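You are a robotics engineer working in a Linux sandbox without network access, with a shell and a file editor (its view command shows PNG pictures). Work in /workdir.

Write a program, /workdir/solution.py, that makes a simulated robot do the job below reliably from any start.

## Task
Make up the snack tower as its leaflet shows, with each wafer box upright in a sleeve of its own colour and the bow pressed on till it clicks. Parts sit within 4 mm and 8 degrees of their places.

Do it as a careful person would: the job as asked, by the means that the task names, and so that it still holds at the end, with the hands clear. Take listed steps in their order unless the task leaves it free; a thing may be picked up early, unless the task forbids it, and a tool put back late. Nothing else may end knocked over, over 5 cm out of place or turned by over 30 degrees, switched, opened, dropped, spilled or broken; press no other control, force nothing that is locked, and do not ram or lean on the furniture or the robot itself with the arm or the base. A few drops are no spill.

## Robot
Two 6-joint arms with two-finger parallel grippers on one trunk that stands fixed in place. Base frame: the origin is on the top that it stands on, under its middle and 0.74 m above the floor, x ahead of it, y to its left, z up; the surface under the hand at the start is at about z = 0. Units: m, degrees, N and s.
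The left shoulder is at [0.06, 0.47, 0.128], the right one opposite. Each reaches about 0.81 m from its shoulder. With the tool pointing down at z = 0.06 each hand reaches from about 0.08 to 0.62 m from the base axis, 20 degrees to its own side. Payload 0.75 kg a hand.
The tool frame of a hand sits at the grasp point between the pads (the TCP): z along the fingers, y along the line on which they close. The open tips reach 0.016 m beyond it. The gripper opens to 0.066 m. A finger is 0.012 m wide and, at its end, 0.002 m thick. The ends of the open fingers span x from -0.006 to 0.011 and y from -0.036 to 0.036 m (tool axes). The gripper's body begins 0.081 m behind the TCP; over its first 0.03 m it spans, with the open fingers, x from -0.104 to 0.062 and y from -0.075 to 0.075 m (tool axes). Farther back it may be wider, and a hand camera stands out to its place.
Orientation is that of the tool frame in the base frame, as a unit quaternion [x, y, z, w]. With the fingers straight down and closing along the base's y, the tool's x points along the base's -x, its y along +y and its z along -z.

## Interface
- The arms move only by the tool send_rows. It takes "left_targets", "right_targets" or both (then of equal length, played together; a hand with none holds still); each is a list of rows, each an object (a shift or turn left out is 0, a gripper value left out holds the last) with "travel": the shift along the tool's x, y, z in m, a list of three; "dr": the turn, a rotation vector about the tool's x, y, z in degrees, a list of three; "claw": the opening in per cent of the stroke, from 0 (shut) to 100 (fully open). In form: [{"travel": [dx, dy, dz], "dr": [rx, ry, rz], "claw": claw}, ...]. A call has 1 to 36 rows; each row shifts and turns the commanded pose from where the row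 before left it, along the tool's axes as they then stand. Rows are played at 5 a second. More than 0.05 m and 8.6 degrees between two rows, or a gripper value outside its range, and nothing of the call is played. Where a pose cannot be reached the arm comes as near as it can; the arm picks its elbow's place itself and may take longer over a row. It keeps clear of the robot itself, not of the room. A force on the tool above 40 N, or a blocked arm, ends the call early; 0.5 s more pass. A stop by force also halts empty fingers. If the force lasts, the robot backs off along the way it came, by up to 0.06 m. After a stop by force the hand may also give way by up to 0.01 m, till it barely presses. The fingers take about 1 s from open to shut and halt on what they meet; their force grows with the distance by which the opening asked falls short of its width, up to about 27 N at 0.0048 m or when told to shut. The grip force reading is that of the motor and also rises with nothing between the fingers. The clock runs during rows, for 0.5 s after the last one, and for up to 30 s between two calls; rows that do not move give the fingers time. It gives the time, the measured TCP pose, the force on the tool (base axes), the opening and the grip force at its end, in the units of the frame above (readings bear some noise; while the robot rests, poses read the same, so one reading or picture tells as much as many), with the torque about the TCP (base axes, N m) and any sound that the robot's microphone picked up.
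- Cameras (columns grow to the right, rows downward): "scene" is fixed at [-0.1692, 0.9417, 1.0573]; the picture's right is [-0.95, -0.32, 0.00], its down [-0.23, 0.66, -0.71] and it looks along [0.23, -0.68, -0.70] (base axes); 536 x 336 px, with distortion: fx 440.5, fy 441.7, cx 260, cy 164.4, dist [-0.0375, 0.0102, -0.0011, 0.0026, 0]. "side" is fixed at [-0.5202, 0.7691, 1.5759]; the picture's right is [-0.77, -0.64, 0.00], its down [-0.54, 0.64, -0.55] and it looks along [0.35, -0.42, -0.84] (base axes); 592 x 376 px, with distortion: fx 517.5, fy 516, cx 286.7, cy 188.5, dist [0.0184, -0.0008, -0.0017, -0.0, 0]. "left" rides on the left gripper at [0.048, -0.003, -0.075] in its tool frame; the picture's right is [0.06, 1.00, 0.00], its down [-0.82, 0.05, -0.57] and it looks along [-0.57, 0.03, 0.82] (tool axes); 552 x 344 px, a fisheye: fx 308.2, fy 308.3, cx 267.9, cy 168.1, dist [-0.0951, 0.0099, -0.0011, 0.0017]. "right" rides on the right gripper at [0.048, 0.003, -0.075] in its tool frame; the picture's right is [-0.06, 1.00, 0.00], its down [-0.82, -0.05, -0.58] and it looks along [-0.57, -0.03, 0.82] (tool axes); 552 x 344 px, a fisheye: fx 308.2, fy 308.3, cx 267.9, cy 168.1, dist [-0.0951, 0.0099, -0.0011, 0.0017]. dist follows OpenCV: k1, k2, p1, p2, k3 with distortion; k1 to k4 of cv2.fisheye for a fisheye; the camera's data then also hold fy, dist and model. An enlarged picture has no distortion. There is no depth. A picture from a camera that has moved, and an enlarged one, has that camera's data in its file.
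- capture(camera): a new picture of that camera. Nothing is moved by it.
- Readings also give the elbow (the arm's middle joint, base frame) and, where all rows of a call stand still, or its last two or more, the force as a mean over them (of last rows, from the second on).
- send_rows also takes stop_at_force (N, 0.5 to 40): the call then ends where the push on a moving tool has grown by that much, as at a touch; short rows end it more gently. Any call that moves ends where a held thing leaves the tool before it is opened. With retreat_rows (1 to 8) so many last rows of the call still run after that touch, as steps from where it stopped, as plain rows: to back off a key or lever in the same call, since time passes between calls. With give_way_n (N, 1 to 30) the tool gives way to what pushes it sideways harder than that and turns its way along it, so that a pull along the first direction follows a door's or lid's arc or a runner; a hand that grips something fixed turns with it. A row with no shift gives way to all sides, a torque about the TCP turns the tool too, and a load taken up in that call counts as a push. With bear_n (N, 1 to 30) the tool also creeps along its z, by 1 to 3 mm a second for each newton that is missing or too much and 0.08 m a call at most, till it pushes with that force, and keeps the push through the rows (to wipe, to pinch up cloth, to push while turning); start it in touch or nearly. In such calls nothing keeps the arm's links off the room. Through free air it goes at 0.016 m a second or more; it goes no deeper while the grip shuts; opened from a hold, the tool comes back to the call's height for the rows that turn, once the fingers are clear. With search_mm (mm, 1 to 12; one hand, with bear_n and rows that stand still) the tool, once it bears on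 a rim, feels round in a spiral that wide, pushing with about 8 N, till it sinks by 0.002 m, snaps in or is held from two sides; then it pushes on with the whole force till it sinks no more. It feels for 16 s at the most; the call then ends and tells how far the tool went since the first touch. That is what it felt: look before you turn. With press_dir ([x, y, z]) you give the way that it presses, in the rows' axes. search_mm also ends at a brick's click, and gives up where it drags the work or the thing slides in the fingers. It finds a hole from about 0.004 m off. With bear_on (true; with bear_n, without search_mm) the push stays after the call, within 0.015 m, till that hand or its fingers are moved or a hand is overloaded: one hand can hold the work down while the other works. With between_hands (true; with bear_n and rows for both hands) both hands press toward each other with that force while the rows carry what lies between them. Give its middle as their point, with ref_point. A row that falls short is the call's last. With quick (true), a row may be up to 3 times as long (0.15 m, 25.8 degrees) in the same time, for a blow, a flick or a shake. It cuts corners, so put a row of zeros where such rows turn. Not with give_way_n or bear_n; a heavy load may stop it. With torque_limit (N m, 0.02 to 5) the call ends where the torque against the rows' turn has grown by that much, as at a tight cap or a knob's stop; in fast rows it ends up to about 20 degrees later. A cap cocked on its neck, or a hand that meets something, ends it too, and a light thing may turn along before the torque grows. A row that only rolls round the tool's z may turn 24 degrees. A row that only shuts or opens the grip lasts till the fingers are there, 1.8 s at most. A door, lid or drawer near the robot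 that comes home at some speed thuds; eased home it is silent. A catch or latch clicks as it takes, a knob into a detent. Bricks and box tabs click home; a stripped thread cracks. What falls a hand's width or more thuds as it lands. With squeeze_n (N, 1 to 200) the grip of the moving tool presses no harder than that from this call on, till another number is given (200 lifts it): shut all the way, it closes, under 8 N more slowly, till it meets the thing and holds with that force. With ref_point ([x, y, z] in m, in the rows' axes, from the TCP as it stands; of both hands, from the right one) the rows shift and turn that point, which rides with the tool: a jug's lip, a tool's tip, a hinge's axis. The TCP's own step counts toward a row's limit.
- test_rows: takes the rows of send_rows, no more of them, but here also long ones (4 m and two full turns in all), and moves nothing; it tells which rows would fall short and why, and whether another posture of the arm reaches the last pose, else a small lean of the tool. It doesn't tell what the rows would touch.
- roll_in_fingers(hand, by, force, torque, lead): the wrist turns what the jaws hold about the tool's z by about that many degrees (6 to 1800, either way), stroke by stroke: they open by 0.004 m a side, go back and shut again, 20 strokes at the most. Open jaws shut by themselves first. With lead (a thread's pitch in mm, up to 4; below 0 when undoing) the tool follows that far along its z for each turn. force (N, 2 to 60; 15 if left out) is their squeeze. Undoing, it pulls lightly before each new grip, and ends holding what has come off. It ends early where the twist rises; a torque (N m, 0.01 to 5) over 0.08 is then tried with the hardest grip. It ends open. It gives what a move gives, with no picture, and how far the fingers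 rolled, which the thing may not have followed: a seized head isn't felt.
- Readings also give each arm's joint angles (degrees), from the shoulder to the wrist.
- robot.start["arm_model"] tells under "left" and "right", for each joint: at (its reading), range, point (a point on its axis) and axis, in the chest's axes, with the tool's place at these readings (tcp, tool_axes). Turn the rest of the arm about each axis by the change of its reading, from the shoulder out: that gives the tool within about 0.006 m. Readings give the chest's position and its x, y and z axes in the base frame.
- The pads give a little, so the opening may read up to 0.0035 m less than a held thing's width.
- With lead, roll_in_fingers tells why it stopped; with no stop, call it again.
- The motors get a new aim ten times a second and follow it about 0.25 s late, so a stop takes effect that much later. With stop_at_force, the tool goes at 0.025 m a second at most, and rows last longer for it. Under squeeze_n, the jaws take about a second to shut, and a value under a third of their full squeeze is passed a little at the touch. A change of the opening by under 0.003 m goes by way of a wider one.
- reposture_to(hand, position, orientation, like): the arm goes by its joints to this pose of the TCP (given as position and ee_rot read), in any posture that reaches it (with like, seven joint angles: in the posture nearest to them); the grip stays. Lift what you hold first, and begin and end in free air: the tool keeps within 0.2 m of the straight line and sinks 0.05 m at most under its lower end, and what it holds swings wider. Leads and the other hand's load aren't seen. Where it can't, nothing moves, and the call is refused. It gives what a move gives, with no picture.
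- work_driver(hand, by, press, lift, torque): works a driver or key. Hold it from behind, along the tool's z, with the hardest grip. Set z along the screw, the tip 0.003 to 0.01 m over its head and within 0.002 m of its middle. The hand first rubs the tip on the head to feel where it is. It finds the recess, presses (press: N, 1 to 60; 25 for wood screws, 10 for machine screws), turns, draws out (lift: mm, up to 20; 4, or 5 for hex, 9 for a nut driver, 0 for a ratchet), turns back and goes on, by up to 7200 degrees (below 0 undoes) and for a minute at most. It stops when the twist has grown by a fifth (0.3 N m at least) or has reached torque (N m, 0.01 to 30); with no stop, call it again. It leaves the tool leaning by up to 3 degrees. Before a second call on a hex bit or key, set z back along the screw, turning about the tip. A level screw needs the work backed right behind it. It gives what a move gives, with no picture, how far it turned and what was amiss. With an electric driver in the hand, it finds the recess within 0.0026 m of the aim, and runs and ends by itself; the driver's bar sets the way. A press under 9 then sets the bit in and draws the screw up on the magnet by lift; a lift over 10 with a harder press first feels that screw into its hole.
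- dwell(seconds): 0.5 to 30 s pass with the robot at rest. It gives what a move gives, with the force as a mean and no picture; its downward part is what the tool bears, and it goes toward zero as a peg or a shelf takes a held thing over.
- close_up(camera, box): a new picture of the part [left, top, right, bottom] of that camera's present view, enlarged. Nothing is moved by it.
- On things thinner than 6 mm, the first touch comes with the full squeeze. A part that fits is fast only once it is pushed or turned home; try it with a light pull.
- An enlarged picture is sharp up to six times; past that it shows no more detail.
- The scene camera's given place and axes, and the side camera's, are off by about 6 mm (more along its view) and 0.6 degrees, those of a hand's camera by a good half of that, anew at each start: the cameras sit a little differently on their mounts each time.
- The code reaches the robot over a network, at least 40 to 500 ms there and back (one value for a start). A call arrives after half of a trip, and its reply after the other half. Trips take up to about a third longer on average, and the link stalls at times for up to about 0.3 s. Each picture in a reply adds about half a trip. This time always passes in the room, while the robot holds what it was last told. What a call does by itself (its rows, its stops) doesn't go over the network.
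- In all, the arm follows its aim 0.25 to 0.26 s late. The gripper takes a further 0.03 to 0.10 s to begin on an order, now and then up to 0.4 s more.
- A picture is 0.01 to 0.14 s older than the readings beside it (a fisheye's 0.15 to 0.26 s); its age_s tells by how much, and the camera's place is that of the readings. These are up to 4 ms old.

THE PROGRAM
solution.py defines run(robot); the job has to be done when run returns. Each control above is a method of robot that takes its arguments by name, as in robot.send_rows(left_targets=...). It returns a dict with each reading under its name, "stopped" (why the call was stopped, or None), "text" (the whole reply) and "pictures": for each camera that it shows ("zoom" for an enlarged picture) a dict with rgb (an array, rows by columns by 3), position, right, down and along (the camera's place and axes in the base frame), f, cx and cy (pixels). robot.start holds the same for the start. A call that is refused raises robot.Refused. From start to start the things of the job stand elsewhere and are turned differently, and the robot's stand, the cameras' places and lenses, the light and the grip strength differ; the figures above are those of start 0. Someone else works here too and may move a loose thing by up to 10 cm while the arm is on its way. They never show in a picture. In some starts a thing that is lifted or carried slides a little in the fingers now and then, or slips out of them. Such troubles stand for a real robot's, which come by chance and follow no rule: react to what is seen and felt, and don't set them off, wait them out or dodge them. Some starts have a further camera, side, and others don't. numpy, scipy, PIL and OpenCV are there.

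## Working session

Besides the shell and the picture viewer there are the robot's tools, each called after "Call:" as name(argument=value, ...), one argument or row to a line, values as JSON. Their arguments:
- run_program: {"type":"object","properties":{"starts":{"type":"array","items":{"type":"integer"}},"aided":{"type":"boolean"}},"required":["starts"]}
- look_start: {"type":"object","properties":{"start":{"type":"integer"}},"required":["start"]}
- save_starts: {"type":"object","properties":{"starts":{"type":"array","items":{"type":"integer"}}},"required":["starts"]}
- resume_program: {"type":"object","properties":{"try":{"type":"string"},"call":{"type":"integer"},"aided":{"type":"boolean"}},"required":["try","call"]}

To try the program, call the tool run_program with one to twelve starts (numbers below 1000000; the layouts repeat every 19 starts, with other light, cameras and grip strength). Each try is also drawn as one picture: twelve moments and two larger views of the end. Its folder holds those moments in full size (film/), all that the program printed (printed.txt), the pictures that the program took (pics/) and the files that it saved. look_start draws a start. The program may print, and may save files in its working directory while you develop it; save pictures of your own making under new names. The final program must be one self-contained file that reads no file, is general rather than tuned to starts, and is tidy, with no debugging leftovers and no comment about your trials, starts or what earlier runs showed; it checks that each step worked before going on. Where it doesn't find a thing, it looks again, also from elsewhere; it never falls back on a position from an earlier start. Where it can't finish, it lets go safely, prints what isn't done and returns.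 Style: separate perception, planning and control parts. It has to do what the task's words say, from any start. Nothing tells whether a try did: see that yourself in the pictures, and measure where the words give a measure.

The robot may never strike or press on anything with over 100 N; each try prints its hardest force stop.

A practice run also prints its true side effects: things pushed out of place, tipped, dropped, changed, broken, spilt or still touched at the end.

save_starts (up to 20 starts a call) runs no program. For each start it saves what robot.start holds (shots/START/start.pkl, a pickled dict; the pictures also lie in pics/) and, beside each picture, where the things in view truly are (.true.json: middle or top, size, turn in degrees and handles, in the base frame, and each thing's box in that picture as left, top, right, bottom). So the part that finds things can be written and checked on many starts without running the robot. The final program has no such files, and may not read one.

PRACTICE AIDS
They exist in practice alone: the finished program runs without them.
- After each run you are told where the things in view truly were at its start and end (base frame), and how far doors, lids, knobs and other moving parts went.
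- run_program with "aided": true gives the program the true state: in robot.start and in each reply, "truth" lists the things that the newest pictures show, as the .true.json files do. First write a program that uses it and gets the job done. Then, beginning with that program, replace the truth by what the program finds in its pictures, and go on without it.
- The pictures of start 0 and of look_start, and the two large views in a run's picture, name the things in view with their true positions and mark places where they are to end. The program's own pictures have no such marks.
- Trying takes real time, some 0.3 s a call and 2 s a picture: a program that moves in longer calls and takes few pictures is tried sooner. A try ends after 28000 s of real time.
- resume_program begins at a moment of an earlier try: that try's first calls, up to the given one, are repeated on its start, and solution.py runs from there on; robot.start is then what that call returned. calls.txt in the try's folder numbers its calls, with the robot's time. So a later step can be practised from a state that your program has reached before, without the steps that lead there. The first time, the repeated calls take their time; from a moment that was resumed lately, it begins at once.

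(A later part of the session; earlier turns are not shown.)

```bash
cd /workdir; head -c 29000 src/j_job.py
```

```text
# ======================================================================
# Control: the steps of the job
# ======================================================================

# Poses from which the left camera first looks over its half of the table: x, y, z, yaw and tilt.
# The right camera mirrors them.
FIRST_LOOKS = [(0.22, 0.17, 0.28, -75, 5), (0.14, 0.14, 0.3, 150, 15), (0.38, 0.14, 0.3, 60, 15),
               (0.08, 0.2, 0.3, 30, 15), (0.08, 0.26, 0.3, 0, 30), (0.14, 0.38, 0.3, -90, 0),
               (0.44, 0.38, 0.3, -90, 15), (0.44, 0.38, 0.3, 150, 30)]
# Views of the tower base for calibration: elevation, azimuth off the shoulder's direction, and roll.
CALIBRATION = [(70, 0, 80), (62, -55, 0), (55, 0, 0), (62, 55, 0), (70, 0, -80), (76, 0, -150)]
SQUEEZE = {GREEN_BOX: 12, ORANGE_BOX: 12, TUBE: 18, TIER: 20, BOW: 22}
# The successive tries at a seat: a sideways shift in mm, and whether the other camera looks on from the side.
TRIES = [(0, 0, False)] * 3 + [(0, 0, True), (1.2, 0, False), (-1.2, 0, False), (0, 1.2, False), (0, -1.2, False),
                               (0, 0, True), (0, 0, False)]
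# How many troubles in a row end the job, and how much costlier a grip counts after one.
PATIENCE, DISTRUST = 7, 0.6
# Shut fingers that open less than this hold nothing.
EMPTY = 0.004
# A part that slides this far in the fingers as it is lifted is gripped anew.
LOOSE = 0.009
JUST_GRIPPED = np.r_[0.003, 0.0007, 0.003, np.radians([0.7, 1.5, 0.7])]
CARRIED = np.r_[0.002, 0.0002, 0.004, np.radians([0.2, 1, 0.2])]
KNOCKED = np.r_[0.002, 0.0002, 0.004, np.radians([0.2, 6, 0.2])]
# These parts hide their hosts from the camera of the hand that holds them.
HIDING = TIER, BOW


class Load:
    """A part in the fingers: its shape in the tool's axes as planned, and how it has shifted from there."""

    def __init__(self, move, tool):
        self.kind, self.origin, self.planned = move.thing.shape, move.start, move.grip
        self.shape = self.kind.moved(inverse(move.grip.tool))
        step = step_between(np.eye(4), inverse(tool) @ move.start @ move.grip.tool)
        self.slip, self.set_downs = nudged(np.eye(4), step * [1, 0, 1, 0, 1, 0]), 0

    @property
    def swung(self):
        return norm(rot_log(self.slip[:3, :3])) > 8 * DEG

    @property
    def grip(self):
        return replace(self.planned, tool=self.planned.tool @ inverse(self.slip))

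    @property
    def points(self):
        return apply(self.slip, np.concatenate([self.shape.corners, self.shape.points]))

    @property
    def foot(self):
        return apply(inverse(self.grip.tool), UP * self.kind.bottom)

    def tool_for(self, seat):
        return seat.pose @ self.grip.tool

    def thing(self, tool):
        return Thing(self.kind, tool @ inverse(self.grip.tool))


def holds(arm, grip):
    return -0.006 < arm.opening - grip.width < 0.004


class Job:
    def __init__(self, robot):
        self.world = World()
        sounds = set()
        self.arms = {side: Arm(robot, side, sounds) for side in SIDES}
        self.parked, self.look_due, self.checked = set(), True, False
        self.unsure, self.leads = self.world.unsure, np.empty((0, 3))

    # ---- Moving about

    def other(self, arm):
        return next(other for other in self.arms.values() if other is not arm)

    def room(self, arm):
        other = self.other(arm)
        carried = other.load.thing(other.tool).solids if other.load else []
        return Room(solids_of(self.world.things) + self.unsure + other.solids + carried)

    def gets_to(self, arm, goal):
        """Takes the arm to a tool pose if there is a free way; a hand that is down among things first rises."""
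        room, load = self.room(arm), arm.load.points if arm.load else None
        self.parked.discard(arm.side)
        if room.clearance(arm.side, arm.joints, arm.opening, load) < -0.002 and arm.tool[2, 3] < 0.24:
            arm.rise(0.04)
        paths = itertools.islice(routes(arm.side, arm.joints, goal, room, arm.opening, load), 4)
        path = next(filter(arm.can_follow, paths), None)
        if path:
            arm.follow(path)
        return bool(path)

    def go(self, arm, goal):
        """Like gets_to, but it searches again, as the search goes partly by chance."""
        if not any(self.gets_to(arm, goal) for _ in range(3)):
            raise Trouble(f"the {arm.side} arm finds no free way")

    def park(self, arm):
        if arm.side not in self.parked:
            self.go(arm, resting_place(arm.side))
            self.parked.add(arm.side)

    def clear_hands(self):
        """Sets down what is still held, and brings both hands open to their resting places."""
        idle, busy = sorted(self.arms.values(), key=lambda arm: arm.load is not None)
        with suppress(Trouble):
            self.park(idle)
        for arm in busy, idle:
            if arm.load and arm.shut() > EMPTY:
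                self.set_aside(arm)
            arm.load = None
            self.park(arm)
            arm.synchronise()
            arm.set_fingers(STROKE)

    def shots_from(self, arm, poses):
        """A shot from each of the poses that the arm can get to."""
        shots = []
        for T in poses:
            q = joints_for(arm.side, T)
            if within_limits(q) and self.room(arm).clearance(arm.side, q, arm.opening) > 0.015 and self.gets_to(arm, T):
                shots.append(arm.shoot())
        return shots

    def views_of(self, arm, groups, distances, elevations, least=1):
        """Moves the arm's camera round some groups of points, and yields a view from each of up to four places."""
        arm.set_fingers(STROKE)
        eyes = []
        while len(eyes) < 4:
            poses = viewpoints(arm.eye, arm.joints, groups, self.room(arm), distances, elevations, eyes)
            if not any(self.gets_to(arm, T) for T in itertools.islice(poses, 0, 30, 3)):
                break
            eyes.append(apply(arm.tool, arm.eye.mount[:3, 3]))
            yield arm.look()
        if len(eyes) < least:
            raise Trouble(f"the {arm.side} camera finds no place to look from")

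    # ---- Looking over the table

    def look_over_table(self):
        """Finds the tower and the loose parts; where some are missing, it looks once more from other places."""
        self.clear_hands()
        self.unsure = self.world.unsure
        try:
            views = self.survey() if self.world.board else self.first_survey()
            self.world.take_stock(views)
            self.leads = self.world.leads(views)
            if any(map(self.world.missing, GRIPS)):
                views = views[::2] + self.survey()
                self.world.take_stock(views)
                self.leads = self.world.leads(views)
        finally:
            self.unsure = [] if self.world.board else self.world.unsure

    def first_survey(self):
        """Calibrates both arms on the tower base, and gives views of the whole table."""
        near, wide = {}, {}
        for side, arm in self.arms.items():
            mirror, wander = SIDES[side], RANDOM.normal(size=5) * [0.01, 0.01, 0, 4, 2]
            first, *rest = [pose([x, y * mirror, z], pointing_down(yaw * mirror * DEG, tilt * DEG))
                            for x, y, z, yaw, tilt in FIRST_LOOKS + wander]
            self.go(arm, first)
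            near[side] = [arm.shoot()]
            arm.eye.gains = white_balance([near[side][0].picture])
            target = search_base(arm.eye.view(near[side][0]))[:3, 3] + UP * 0.03
            facing = heading(target - shoulder(side))
            near[side] += self.shots_from(arm, [
                sighting_pose(arm.eye.mount, target, 0.29, elevation, facing + azimuth * mirror, roll * mirror)
                for elevation, azimuth, roll in np.radians(CALIBRATION)])
            wide[side] = self.shots_from(arm, rest)
            self.park(arm)
        base = calibrate({side: arm.eye for side, arm in self.arms.items()}, near)
        views = [arm.eye.view(shot) for side, arm in self.arms.items() for shot in near[side][::2] + wide[side]]
        self.world.base.pose = peg_turn(base, nearest_views(views, base[:3, 3] + UP * POST_TOP))
        return views

    def survey(self):
        """Views that cover the table anew, above all the tower and the places where parts are or may be."""
        table = grid(np.arange(-0.1, 0.61, 0.04), np.arange(-0.52, 0.53, 0.04), [0.02])
        marked = np.array([*self.leads, *(thing.middle for thing in self.world.tower + self.world.loose)])
        points, need = np.concatenate([table, marked]), np.r_[np.ones(len(table)), np.full(len(marked), 12.0)]
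        need[len(table):len(table) + len(self.leads)] = 60
        views = []
        for side, arm in self.arms.items():
            own = need * np.where(points[:, 1] * SIDES[side] > -0.1, 1, 0.1)
            views.append(arm.look())
            for _ in range(8):
                T, shown = outlook(arm.eye, arm.joints, points, own, self.room(arm))
                views += map(arm.eye.view, self.shots_from(arm, [] if T is None else [T]))
                own, need = own * (1 - 0.6 * shown), need * (1 - 0.4 * shown)
            self.park(arm)
        return views

    def inspect(self, thing):
        """Looks at a part that lies or may have toppled from close by, for its exact pose and for which end is up."""
        arm = min(self.arms.values(), key=lambda arm: norm(thing.middle - shoulder(arm.side)))
        self.park(self.other(arm))
        points = apply(thing.pose, thing.shape.points)
        top, views, seen = points[points[:, 2] > thing.middle[2]] + UP * 0.012, [], None
        for view in self.views_of(arm, [top], (0.17, 0.21, 0.25), (50, 38 if thing.shape is BOW else 65), least=2):
            views.append(view)
            seen = confirm(thing, views, self.world.things) if len(views) > 1 else None
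            if seen:
                thing.pose, clear = self.world.grounded(seen).pose, undazzled(seen, views)
                balance = 1.0 if thing.shape is BOW else print_balance(seen, clear or views)
                if abs(balance) > 0.25 and len(clear) > (2 if thing.shape is BOW else 1):
                    break
        if seen is None:
            raise Trouble(f"the {thing.shape.name} does not show where it was")
        thing.pose, thing.inspected = thing.pose @ pose(R=rot_x(np.pi * (balance < 0))), True

    # ---- Taking and putting down

    def reach_for(self, arm, move):
        """Checks from above that the thing is still there and brings the fingers to it; False asks for a new plan."""
        thing, grip, goal = move.thing, move.grip, move.start @ move.grip.tool
        self.park(self.other(arm))
        if arm.opening > grip.opening:
            arm.set_fingers(grip.opening)
        if not self.gets_to(arm, raised(arm.side, goal, goal[2, 3] + 0.05)):
            move.bar()
            return False
        arm.synchronise()
        if arm.opening < grip.opening - 0.002:
            arm.set_fingers(grip.opening)
        seen = confirm(replace(thing, pose=move.start), [arm.look()], [t for t in self.world.things if t is not thing])
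        if seen is None:
            raise Trouble(f"the {thing.shape.name} does not show where it was")
        change = step_between(move.start, seen.pose)
        thing.pose, move.start = self.world.grounded(seen).pose, seen.pose
        if norm(change[:3]) > 0.01 or norm(change[3:]) > 15 * DEG:
            return False
        goal = seen.pose @ grip.tool
        if not arm.can_follow(straight(arm.side, arm.tool, shifted(goal, UP * 0.003))):
            move.bar()
            return False
        arm.settle(shifted(goal, UP * 0.028), PAD, 0.002)
        if arm.lower(goal, 0.01) > 0.006:
            arm.rise(0.04)
            move.bar()
            raise Hindrance(f"the fingers were held up above the {thing.shape.name}")
        arm.settle(goal, PAD, 0.0015, tries=2)
        return True

    def push(self, arm, move):
        shift = (move.goal - move.start)[:3, 3] * [1, 1, 0]
        arm.follow(straight(arm.side, arm.tool, shifted(arm.tool, shift + 0.01 * unit(shift)), 0.005), free=False)
        arm.rise(0.045)
        move.thing.pose, move.thing.inspected, move.thing.barred = move.goal, False, frozenset()

    def take(self, arm, move):
        thing, grip = move.thing, move.grip
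        arm.shut(squeeze_n=SQUEEZE[thing.shape])
        if not holds(arm, grip):
            self.let_go(arm, grip)
            raise Trouble(f"the fingers did not close on the {thing.shape.name}")
        self.world.loose.remove(thing)
        arm.load = Load(move, arm.tool)
        gripped = arm.load.slip
        arm.rise(0.03)
        self.gauge(arm, arm.look(), JUST_GRIPPED)
        if norm((arm.load.slip - gripped)[:3, 3]) > LOOSE:
            self.let_down(arm, thing.pose)
            raise Hindrance(f"the {thing.shape.name} slid in the fingers")

    def let_go(self, arm, grip):
        arm.load = None
        arm.set_fingers(max(grip.release, arm.opening + 0.008))
        arm.rise(0.045)

    def gauge(self, arm, view, spread=CARRIED):
        """Measures with the arm's own camera how the part sits in its fingers."""
        load, inward = arm.load, inverse(view.tool)
        if not holds(arm, load.grip):
            raise Trouble(f"the {load.kind.name} has slipped")
        around_it = [solid.moved(inward) for solid in solids_of(self.world.things)]
        fit = find_held(load.shape, load.slip, [view.moved(inward)], around_it, spread)
        if fit.quality > 0.3:
            load.slip = fit.pose
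        elif fit.samples > 12 and open_match(load.thing(view.tool), [view], self.world.things) < 0:
            raise Trouble(f"the {load.kind.name} does not show in the fingers")

    def setting_pose(self, arm, place):
        """The tool pose that sets the held part at a place; it makes up for a slip as far as there is room."""
        planned, room = place @ arm.load.planned.tool, self.room(arm)
        poses = (nudged(planned, share * step_between(planned, place @ arm.load.grip.tool)) for share in (1, 0.7, 0.4))
        return next((T for T in poses if room.admits(arm.side, T, arm.opening)), planned)

    def put_down(self, arm, place, careful=True):
        """Sets the held part on the ground at a pose."""
        load, ground = arm.load, apply(place, arm.load.kind.corners)[:, 2].min()

        def hovering(height):
            tool = self.setting_pose(arm, place)
            return shifted(tool, UP * (height + max(0, ground - apply(tool, load.points)[:, 2].min())))

        self.go(arm, hovering(0.025))
        if careful:
            self.gauge(arm, arm.look())
        arm.settle(hovering(0.012), tolerance=0.002)
        self.let_down(arm, place)

    def let_down(self, arm, place):
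        """Lowers the held part till it stands on the ground, and lets go."""
        load = arm.load
        arm.lower(self.setting_pose(arm, place), 0.004, beyond=0.007)
        arm.relax()
        self.let_go(arm, load.grip)
        self.world.loose.append(Thing(load.kind, place, inspected=True))

    def set_aside(self, arm):
        """Puts a part that could not be fitted back where it was; each further try is at another free spot."""
        load, world = arm.load, self.world
        places = places_to_set_down(arm.side, load.thing(arm.tool), load.grip, load.origin, world.things, world.ground)
        load.set_downs += 1
        self.put_down(arm, [load.origin, *itertools.islice(places, load.set_downs)][-1], careful=False)

    # ---- Fitting a part to the tower

    def sight(self, arm, seat, from_side=False, spread=CARRIED):
        """Measures the held part and its host: with the arm's own camera where that shows both."""
        view, held = arm.look(), arm.load.thing(arm.tool)
        seen = seat.shape not in HIDING and self.world.follow_host(seat.host, view, held.solids)
        self.gauge(arm, view, spread)
        if from_side or arm.load.swung or not seen:
            self.sight_from_side(arm, seat)

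    def approach(self, arm, seat, spread):
        """Brings the held part just over its seat; on the way it is measured from where the pictures tell most."""
        load, world = arm.load, self.world
        if seat.shape not in HIDING:
            poses = gauging_poses(arm.eye, load.tool_for(seat), world.tower_top + 0.015 + load.foot[2],
                                  load.shape, load.slip, seat.host, solids_of(world.things))
            if any(self.gets_to(arm, T) for T in poses):
                self.sight(arm, seat, spread=spread)
        self.go(arm, shifted(load.tool_for(seat), UP * seat.entry))

    def sight_from_side(self, arm, seat):
        """Measures the held part against its host with the other arm's camera, from two sides."""
        load, host, views, inward = arm.load, seat.host, [], inverse(arm.tool)
        held = load.thing(arm.tool)
        points = apply(held.pose, held.shape.corners)
        groups = [points[points[:, 2] < points[:, 2].min() + 0.026], apply(host.pose, host.shape.points[::2])]
        for view in self.views_of(self.other(arm), groups, (0.17, 0.21, 0.25, 0.29), (18, 28, 38)):
            seen = self.world.sight_host(host, view, held.solids + arm.solids)
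            if seen is not None:
                views.append(view.moved(inward @ host.pose @ inverse(seen)))
            if len(views) == 2:
                break
        around_it = [solid.moved(inward) for solid in solids_of(self.world.tower)]
        fit = find_held(load.shape, load.slip, views, around_it, doubt(0.003, 2))
        if fit.quality < 0.3:
            raise Trouble(f"the {host.shape.name} and the {load.kind.name} do not show from the side")
        if load.kind is BOW:
            fit = max(find_stem(load.planned.tool, fit.pose, load.slip, views, around_it), replace(fit, quality=0.35),
                      key=lambda fit: fit.quality)
        foot, turn = apply(fit.pose @ inverse(load.slip), load.foot), step_between(load.slip, fit.pose)
        load.slip = nudged(load.slip, turn * ([0, 0, 0, 1, 1, 1] if load.kind in HIDING else [0, 0, 0, 0, 1, 0]))
        miss = arm.tool[:3, :3] @ (foot - load.foot)
        slid = UP * (miss[2] - np.clip(miss[2], -0.003, 0.003))
        load.slip = shifted(load.slip, slid @ arm.tool[:3, :3])
        self.world.shift_tower(host, shifted(host.pose, slid - miss))

    def insert(self, arm, seat):
        """Lowers the held part into its seat; a part that is held up is lifted, measured again and tried anew."""
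        load = arm.load
        self.approach(arm, seat, CARRIED)
        for x, y, from_side in TRIES:
            self.sight(arm, seat, from_side)
            goal, before = shifted(load.tool_for(seat), [x / 1000, y / 1000, 0]), arm.tool
            if load.swung and not self.room(arm).admits(arm.side, goal, arm.opening):
                raise Trouble(f"the {seat.shape.name} has swung too far in the fingers")
            arm.settle(shifted(goal, UP * seat.entry), load.foot, 0.0025)
            if norm((apply(before, load.foot) - apply(goal, load.foot))[:2]) > 0.007:
                continue
            if self.goes_home(arm, seat, goal):
                return
            arm.rise(load.tool_for(seat)[2, 3] + seat.entry - arm.tool[2, 3])
            self.approach(arm, seat, KNOCKED)
        raise Trouble(f"the {seat.shape.name} does not go into its place")

    def goes_home(self, arm, seat, goal):
        """Lowers the held part, and tells whether it got home.

        The bow is pressed ever harder till it clicks, and the tier is pushed so that the peg's tip guides it.
        """
        opening, near = arm.opening, max(0.006, seat.depth - 0.014)
        left = arm.lower(goal, 0.003, beyond=0.002, tip=arm.load.foot, rim=seat.depth)
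        firm = abs(arm.opening - opening) < SLIDING
        if seat.shape is BOW:
            if firm and not arm.clicked and left < 0.0075:
                arm.lower(goal, 0.003, beyond=0.008, force=PRESS)
                arm.relax()
            return arm.clicked
        if seat.shape is TIER and firm and near <= left < seat.depth + 0.002:
            left = arm.lower(goal, 0.003, force=PUSH)
            arm.relax()
        if left < near:
            self.gauge(arm, arm.look())
        return left < near and arm.tool[2, 3] - arm.load.tool_for(seat)[2, 3] < near

    def check_seated(self, arm, seat):
        view, world = arm.look(), self.world
        if seat.shape is not TIER:
            world.follow_host(seat.host, view, seat.shape.at(seat.pose))
        fit = fit_edges(shape_edges(seat.shape, solids_of(world.tower)), seat.pose, [view], doubt(0.003, 3))
        if fit.quality < 0.3 or not world.accept(seat, fit.pose):
            raise Trouble(f"the {seat.shape.name} does not sit in its place")

    def fit(self, arm, move, seat):
        seat.local = inverse(seat.host.pose) @ move.goal
        self.insert(arm, seat)
        seat.filled = seat.shape is BOW
        self.let_go(arm, move.grip)
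        self.park(self.other(arm))
        if not seat.filled:
            self.check_seated(arm, seat)

    def carry_out(self, move, seat):
        arm = self.arms[move.side]
        if not self.reach_for(arm, move):
            return
        if not move.grip.width:
            self.push(arm, move)
            return
        self.take(arm, move)
        if seat:
            self.fit(arm, move, seat)
        else:
            self.put_down(arm, move.goal)
            if move.thing.shape is BOW:
                self.inspect(self.world.loose[-1])

    # ---- Deciding what to do next

    def next_move(self, seats):
        """The next move toward filling these seats, and the seat if that move ends in one."""
        world = self.world
        parts = [thing for thing in world.loose if any(seat.shape is thing.shape for seat in seats)]
        places = {shape: [seat.pose for seat in seats if seat.shape is shape] for shape in GRIPS}
        rises = seats[0].rises
        for least in (0.0, -0.003):
            move = cheapest(plan_fitting(part, places[part.shape], rises, world.things, least)
                            for part in parts if not part.doubtful)
            if move:
                return move, min(seats, key=lambda seat: norm((seat.pose - move.goal)[:3, 3]))
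            for part in parts:
                if part.doubtful:
                    self.inspect(part)
                    return self.next_move(seats)
            move = cheapest(plan_readying(part, places[part.shape], rises, world.things, world.ground, least)
                            for part in parts)
            if move:
                return move, None
        for part in parts:
            part.barred = frozenset()
        raise Trouble(f"no way is found to bring a {seats[0].shape.name} to its place")

    def check_tower(self):
        """Looks at the finished tower from both sides."""
        points, views = np.concatenate([apply(thing.pose, thing.shape.corners[::4]) for thing in self.world.tower]), []
        for arm in self.arms.values():
            views += itertools.islice(self.views_of(arm, [points], (0.3, 0.35), (35, 50)), 2)
            self.park(arm)
        self.world.review_tower(views)

    def step(self):
        """Does the next thing: a look over the table if that is due, else a move, else the last check."""
        if self.look_due:
            self.look_over_table()
            self.look_due = False
        elif self.world.open_seats:
            move, seat = self.next_move(self.world.open_seats)
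            try:
                self.carry_out(move, seat)
            except Trouble:
                move.grip.cost += DISTRUST
                raise
        else:
            self.clear_hands()
            self.checked = True
            self.check_tower()
            if self.world.open_seats:
                raise Trouble(f"a {self.world.open_seats[0].shape.name} has left its place")

    def work(self):
        """Works through the leaflet's steps, and looks over the table anew when one goes wrong."""
        troubles, hindrances, steps, most = 0, 0, 0, 0
        while troubles < PATIENCE and steps < 12 * PATIENCE and (self.world.open_seats or not self.checked):
            try:
                self.step()
            except SETBACKS as trouble:
                print(f"Trying again: {trouble}.")
                hindrances = hindrances + 1 if isinstance(trouble, Hindrance) else 0
                self.look_due = hindrances % 3 == 0
                troubles += self.look_due
            steps += 1
            if len(self.world.placed) > most:
                troubles, hindrances, steps, most = 0, 0, 0, len(self.world.placed)

    def leave(self):
        """Ends with empty hands; one that finds no way lets its part down where it is, and rises."""
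        with suppress(*SETBACKS):
            self.clear_hands()
            return
        for arm in self.arms.values():
            with suppress(*SETBACKS):
                if arm.load:
                    arm.lower(shifted(arm.tool, -UP * apply(arm.tool, arm.load.points)[:, 2].min()), 0.004)
                    self.let_go(arm, arm.load.grip)
                arm.rise(max(0.0, 0.3 - arm.tool[2, 3]))


def run(robot):
    job = Job(robot)
    job.work()
    job.leave()
    left_over = [seat.shape.name for seat in job.world.seats if not seat.filled]
    print("Not in place: " + ", ".join(left_over) + "." if left_over else "The tower is made up.")
```

```bash
cd /workdir; cat src/h_arm.py; cat dev.py; cat t_stock.py
```

```text
# ======================================================================
# Control: one arm, with its sag and the play in its joints
# ======================================================================

FRICTION = np.radians([0.25, 0.9, 0.6, 0.25, 0.25, 0.25])
AT_REST = np.radians([0.05, 0.07, 0.08, 0.15, 0.12, 0.35])
LEFT_ALONE = np.radians([0.17, 0.14, 0.14, 0.22, 0.15, 0.4])
LIFTING, STEERING = [1, 2], [3, 4]
STILL = {"travel": [0.0, 0.0, 0.0]}
# A change of the opening by this much tells that the held part slides in the fingers.
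SLIDING = 0.0008
# The upward force that friction alone shows in a descent, and how much more makes a touch, a push and a press.
FREE_DESCENT, TOUCH, PUSH, PRESS = 3.0, 5.5, 9.0, 12.0
# The stiffness of the stretched arm, in newtons a metre.
SOFTEST = 450


def rows_along(poses):
    """Rows that take the commanded pose through these poses."""
    steps = [inverse(a) @ b for a, b in zip(poses, poses[1:])]
    return [{"travel": T[:3, 3].tolist(), "dr": np.degrees(rot_log(T[:3, :3])).tolist()} for T in steps]


class Arm:
    """Moves one arm. Paths are given in true joint angles; `aim` is what the robot was last told."""

    def __init__(self, robot, side, sounds):
        self.robot, self.side, self.sounds = robot, side, sounds
        self.take(robot.start)
        self.eye = HandEye(side, inverse(tool_pose(side, self.read)) @ camera_pose(robot.start["pictures"][side]))
        self.aim, self.trim, self.load = self.read, np.zeros((2, 6)), None

    def take(self, reply):
        """Keeps the readings; the TCP's position reads finer than the joint angles and refines them."""
        mirror = -SIDES[self.side]
        self.posture = [float(angle) for angle in reply[f"{self.side}_joint angles"]]
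        q = np.radians(self.posture)[[0, 1, 3, 4, 5, 6]] * [mirror, 1, 1, mirror, 1, mirror]
        J, error = jacobian(self.side, q), reply[f"{self.side}_position"] - tool_pose(self.side, q)[:3, 3]
        self.read = q + J.T @ np.linalg.solve(J @ J.T + 0.1 ** 2 * np.eye(3), error)
        self.opening, self.upthrust = reply[f"{self.side}_gripper_width"], reply[f"{self.side}_ft_force"][2]
        self.sounds.add(str(reply.get("heard")))

    @property
    def clicked(self):
        return any("snap" in sound or "click" in sound for sound in self.sounds)

    @property
    def joints(self):
        return self.read + self.eye.offsets

    @property
    def tool(self):
        return tool_pose(self.side, self.joints)

    def lead(self, q, way):
        """How far the aim must lie from the joints for them to stand at q, arriving in the given directions."""
        reach = np.hypot(*(arm_points(self.side, q)[1] - shoulder(self.side))[:2])
        sag = np.radians([0, 2.9 * reach, 0.35, 0, 0, 0])
        return way * FRICTION - sag + self.trim[0] * (1 - way) / 2 + self.trim[1] * (1 + way) / 2

    def send(self, rows, **options):
        try:
            reply = self.robot.send_rows(**{f"{self.side}_targets": rows}, **options)
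        except self.robot.Refused as refusal:
            raise Trouble(f"the {self.side} arm refused a move: {refusal}") from refusal
        self.take(reply)
        if reply["stopped"]:
            self.aim = self.read
            raise Trouble(f"the {self.side} arm stopped: {reply['stopped']}")

    def aim_at(self, *stops):
        """Takes the aim through some joint angles."""
        aims = [self.aim]
        for stop in stops:
            aims += joint_steps(self.side, aims[-1], stop, 0.048, 8.3 * DEG)
        rows = rows_along([tool_pose(self.side, aim) for aim in aims]) + [STILL] * (2 if len(aims) > 4 else 1)
        for first in range(0, len(rows), 36):
            self.send(rows[first:first + 36])
        self.aim = aims[-1]

    def aims_for(self, path, slack):
        """The aims that take the joints along a path, and the directions in which they arrive."""
        aims, last = [], self.read
        for q in np.array(path) - self.eye.offsets:
            way = np.sign(q - last) * (np.abs(q - last) > slack)
            last = np.where(way, q, last)
            aims.append(last + self.lead(last, way))
        return aims, way

    def can_follow(self, path):
        """Asks the robot whether it would go all along a path; it keeps farther from itself than it needs to."""
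        aims = self.aims_for(path, AT_REST)[0][::-(len(path) // 36 + 1)][::-1]
        rows = rows_along([tool_pose(self.side, aim) for aim in [self.aim, *aims]])
        with suppress(self.robot.Refused):
            return "fall short" not in self.robot.test_rows(**{f"{self.side}_targets": rows})["text"]
        return False

    def follow(self, path, free=True):
        """Goes through a list of joint angles; in free air it learns from where the joints come to rest."""
        aims, way = self.aims_for(path, AT_REST if free else LEFT_ALONE)
        self.aim_at(*aims)
        error = self.aim - self.read - self.lead(self.read, way)
        if free and np.abs(error).max() < 2 * DEG:
            rate = 0.1 * np.abs(way) + 0.35 * np.array([way < 0, way > 0])
            self.trim = np.clip(self.trim + rate * error, -DEG, DEG)

    def relax(self):
        """Takes back the push on whatever the hand has met."""
        self.follow([self.joints], free=False)

    def settle(self, goal, tip=(0, 0, 0), tolerance=0.001, tries=8):
        """Repeats small moves till a point of the tool lies over its place."""
        for attempt in range(tries):
            miss = apply(self.tool, tip) - apply(goal, tip)
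            if norm(miss[:2]) < tolerance and abs(miss[2]) < 0.0025 and norm(step_between(self.tool, goal)[3:]) < DEG:
                return
            if attempt > 1 and norm(miss) > 0.01:
                self.rise(0.03)
                raise Trouble(f"the {self.side} hand is held up")
            self.follow(straight(self.side, self.tool, goal))

    def lower(self, goal, step, beyond=0.0, force=TOUCH, tip=(0, 0, 0), rim=np.inf):
        """Sinks step by step to a goal's height or so far beyond it, and gives how far above the goal it ends.

        It ends early at a click, where it pushes with that force, or where the held part slides. The wrist steers
        the tip over its place till it passes the rim, which is that high above the goal.
        """
        start, planned, opening = self.tool, self.joints, self.opening
        way = np.sign(joints_for(self.side, shifted(start, -UP * 0.015)) - planned)
        down, pauses, felt = 0.0, 0, [FREE_DESCENT]
        self.sounds.clear()
        while pauses < 9 and not self.clicked and abs(self.opening - opening) < SLIDING:
            left, behind = self.tool[2, 3] - goal[2, 3] + beyond, self.tool[2, 3] - start[2, 3] + down
            if left < 0.001 or max(felt[-1] - max(FREE_DESCENT, np.median(felt)), SOFTEST * behind) > force:
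                break
            miss = apply(goal, tip) - apply(self.tool, tip)
            above, aside = -miss[2] - rim, norm(miss[:2])
            if 0.001 < above < 0.007 and aside > (0.001 if pauses < 6 else 0.002):
                pauses += 1
            else:
                down += np.clip(left, 0.002, step)
            q = joints_for(self.side, shifted(start, -UP * down))
            aim, planned = self.aim + q - planned, q
            aim[LIFTING] = (q - self.eye.offsets + self.lead(q, way))[LIFTING]
            if above > -0.003:
                aim[STEERING] += 0.6 * np.linalg.solve(jacobian(self.side, q, tip)[:2, STEERING], miss[:2])
            self.aim_at(aim)
            felt.append(self.upthrust)
        return self.tool[2, 3] - goal[2, 3]

    def rise(self, height):
        """Goes straight up, by that height or as far as it reaches."""
        path = straight(self.side, self.tool, shifted(self.tool, UP * height), 0.008)
        self.follow([q for q in path if q[2] > LOWEST[2] - 6 * DEG] or [self.joints], free=False)

    def set_fingers(self, opening, **options):
        self.send([{**STILL, "claw": float(100 * min(1, opening / STROKE))}, STILL], **options)

    def shut(self, **options):
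        """Closes the fingers, and gives the width of what they hold."""
        self.set_fingers(0, **options)
        return self.opening

    def synchronise(self):
        """Tells the robot the aim outright, since its own drifts over many rows and is unknown after a stop."""
        T = tool_pose(self.side, self.aim)
        with suppress(self.robot.Refused):
            self.take(self.robot.reposture_to(hand=self.side, position=T[:3, 3].tolist(), like=self.posture,
                                              orientation=Rotation.from_matrix(T[:3, :3]).as_quat().tolist()))
            self.trim = np.zeros((2, 6))

    def shoot(self):
        reply = self.robot.capture(camera=self.side)
        self.sounds.add(str(reply.get("heard")))
        return Shot(reply["pictures"][self.side], self.read, self.opening)

    def look(self):
        return self.eye.view(self.shoot())

    @property
    def solids(self):
        return arm_solids(self.side, self.joints, self.opening)
import glob,pickle,time,sys
for f in sorted(glob.glob('/workdir/src/[a-y]_*.py')): exec(compile(open(f).read(),f,'exec'))
from data import *
from vis import sheet
np.set_printoptions(linewidth=200,suppress=True,precision=2)
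def rpose(r,h): return pose(r[h+'_position'],Rotation.from_quat(r[h+'_ee_rot']).as_matrix())
def draw(view,srcs,sc=1.5,im=None,col=(255,255,0)):
    if im is None: im=cv2.resize(np.ascontiguousarray(view.picture['rgb'][:,:,::-1]),None,fx=sc,fy=sc,interpolation=cv2.INTER_CUBIC)
    for e,T in srcs:
        P,D,_=e(view,T)
        if not len(P): continue
        k=view.seen[view.index(view.project(P))]; P=P[k];D=D[k]
        for a,b in zip(view.project(P-D*9e-4),view.project(P+D*9e-4)): cv2.line(im,tuple((((a+.5)*sc-.5)*16).astype(int)),tuple((((b+.5)*sc-.5)*16).astype(int)),col,1,cv2.LINE_AA,4)
    return im
MM=np.r_[[1e3]*3,[1/DEG]*3]
import devlib
NOM={h:pose([.048,-.003*SIDES[h],-.074],rot_exp(np.radians(r))) for h,r in (('left',[-28.09,-26.41,83.65]),('right',[-26.85,-28.51,90.21]))}
def survey_shots(s):
    log,mv=survey(s); out={}
    for h in SIDES:
        qs=[m[3] for m in mv if m[0]==h][-8:-1]
        out[h]=[(e['pic'],joints_for(h,devlib.fk(h,q))) for e,q in zip([e for e in log if e['cam']==h],qs)]
    return out
def refine_dims(build,g,items,names,rounds=5,span=3,fixed=()):
    """items: [view,pose]; build(g)->Shape"""
    g=np.array(g,float)
    for it in range(rounds):
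        S=build(g); n=len(g); A=np.diag([1e12 if k in fixed else 1/.003**2 for k in names]); b=np.zeros(n); Q=[]
        Sd=[build(g+1e-7*v) for v in np.eye(n)]
        for item in items:
            v=item[0]; f=fit_edges(shape_edges(S),item[1],[v],doubt(.01,3),(span*2,span)); item[1]=T=f.pose; Q.append(f.quality)
            allp=lambda S:joined([s.edges(v.eye) for s in S.at(T)])[0]
            P0=allp(S); P,D,C=shape_edges(S)(v,T); idx=np.array([np.abs(P0-p).sum(1).argmin() for p in P]); sh=v.seen[v.index(v.project(P))]
            off,st,jac,_=trace_edges(v,P,D,C,T[:3,3],span); vt=st*np.exp(-.5*(off/(span/2))**2); k=vt.argmax(1); r=off[np.arange(len(k)),k]; w=vt.max(1)
            cols=[]
            for s in Sd:
                P1=allp(s); cols.append((((P1-P0)/1e-7)[idx][sh]*jac[:,:3]).sum(1) if len(P1)==len(P0) else 0*r)
            J=np.c_[np.array(cols).T,jac]; H=J.T@(J*w[:,None]); gg=J.T@(w*r); H[n:,n:]+=np.diag(1/doubt(.01,3)**2); K=H[:n,n:]@np.linalg.inv(H[n:,n:]); A+=H[:n,:n]-K@H[n:,:n]; b+=gg[:n]-K@gg[n:]
        g=g+np.linalg.solve(A,b); print(' '.join('%s %.2f'%(k,x*1e3) for k,x in zip(names,g)),'q %.3f'%np.mean(Q))
    return g
def survey_views(s):
    cal=pickle.load(open('/workdir/cal.pkl','rb')); hands={h:HandEye(h,NOM[h]) for h in SIDES}
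    for h in SIDES: vars(hands[h]).update(cal[s][0][h])
    return [hands[h].view(Shot(p,q,.066)) for h,v in survey_shots(s).items() for p,q in v],cal[s][1]
def mosaic(views,T,xs,ys):
    P=apply(T,grid(xs,ys,[0])); ims=[]
    for v in views:
        u=v.project(P).astype(np.float32); im=cv2.remap(v.picture['rgb'].astype(np.float32),u[:,0].reshape(len(xs),-1),u[:,1].reshape(len(xs),-1),cv2.INTER_LINEAR)
        im[~v.seen[v.index(u)].reshape(len(xs),-1)]=np.nan; ims.append(im)
    return np.nan_to_num(np.nanmedian(ims,0)).astype(np.uint8)[:,:,::-1].copy()
def calls(run):
    f=open(f'/workdir/runs/{run}/calls.pkl','rb'); out={0:('start',{},pickle.load(f))}
    while True:
        try: n,name,k,r=pickle.load(f); out[n]=(name,k,r)
        except Exception: return out
exec(open('/workdir/exp/main.py').read().split('def instrument')[0])
def state(run,n): return load_state(f'/workdir/runs/{run}/state_{n}.pkl',None)
def view_at(C,n,job):
    name,k,r=C[n]; arm=job.arms[k['camera']]; m=n
    while arm.side+'_position' not in C[m][2]: m-=1
    arm.take(C[m][2]); return arm.eye.view(Shot(r['pictures'][arm.side],arm.read,arm.opening))
def views_in(C,a,b,job): return [view_at(C,n,job) for n in range(a,b+1) if n in C and C[n][0]=='capture']
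def show(ims,n=2,w=552,h=344): cv2.imwrite('/workdir/v/m.png',sheet(ims,n,w,h))
def last_state(run,n):
    return state(run,max(k for k in (int(f.split('_')[-1][:-4]) for f in glob.glob(f'/workdir/runs/{run}/state_*.pkl')) if k<=n))
def pics(run,ns,n=3,w=552,h=344):
    C=calls(run); show([C[k][2]['pictures'][C[k][1]['camera']]['rgb'][:,:,::-1] for k in ns],n,w,h)
def crop(v,p,half=0.04,out=200,im=None):
    p=np.array(p); c=v.project(p); r=min(190,max(12,int(half/norm(v.eye-p)*v.f))); im=v.picture['rgb'][:,:,::-1] if im is None else im
    im=cv2.copyMakeBorder(np.ascontiguousarray(im),400,400,400,400,cv2.BORDER_CONSTANT); x,y=int(c[0])+400,int(c[1])+400
    return cv2.resize(im[y-r:y+r,x-r:x+r],(out,out),interpolation=cv2.INTER_CUBIC)
# re-run take_stock on logged surveys and compare with the log
exec(open('/workdir/dev.py').read())
import re
for d in sorted(sum((glob.glob('/workdir/runs/%s*/calls.pkl'%a) for a in sys.argv[1:]),[])):
    run=d.split('/')[-2]; C=calls(run); ns=sorted(int(f.split('_')[-1][:-4]) for f in glob.glob(f'/workdir/runs/{run}/state_*.pkl'))
    for l in open(f'/workdir/runs/{run}/log.txt'):
        if 'take_stock' not in l: continue
        n=int(l.split()[0][1:]); job=state(run,min([k for k in ns if k>=n],default=ns[-1])); w=job.world; old=w.loose; w.loose=[]
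        vs=views_in(C,max(1,n-(101 if n<=ns[0] else 55)),n,job); t=time.time()
        if n<=ns[0] and len(vs)>24: vs=vs[0:7:2]+vs[7:-14]+vs[-14:-7:2]+vs[-7:]
        w.take_stock(vs)
        desc=lambda t:'%s%s%s'%(t.shape.name[:2],f1(t.middle*1e3),'L' if t.lying else '')
        same=lambda a,b:a.shape is b.shape and norm(a.middle-b.middle)<.012 and a.lying==b.lying
        print(run,n,len(vs),'%.0fs'%(time.time()-t),'log missing',re.search(r'missing (\[.*?\])',l).group(1),'now',[w.missing(s) for s in GRIPS],'lost',[desc(a) for a in old if not any(same(a,b) for b in w.loose)],'new',[desc(a) for a in w.loose if not any(same(a,b) for b in old)],flush=True)
```

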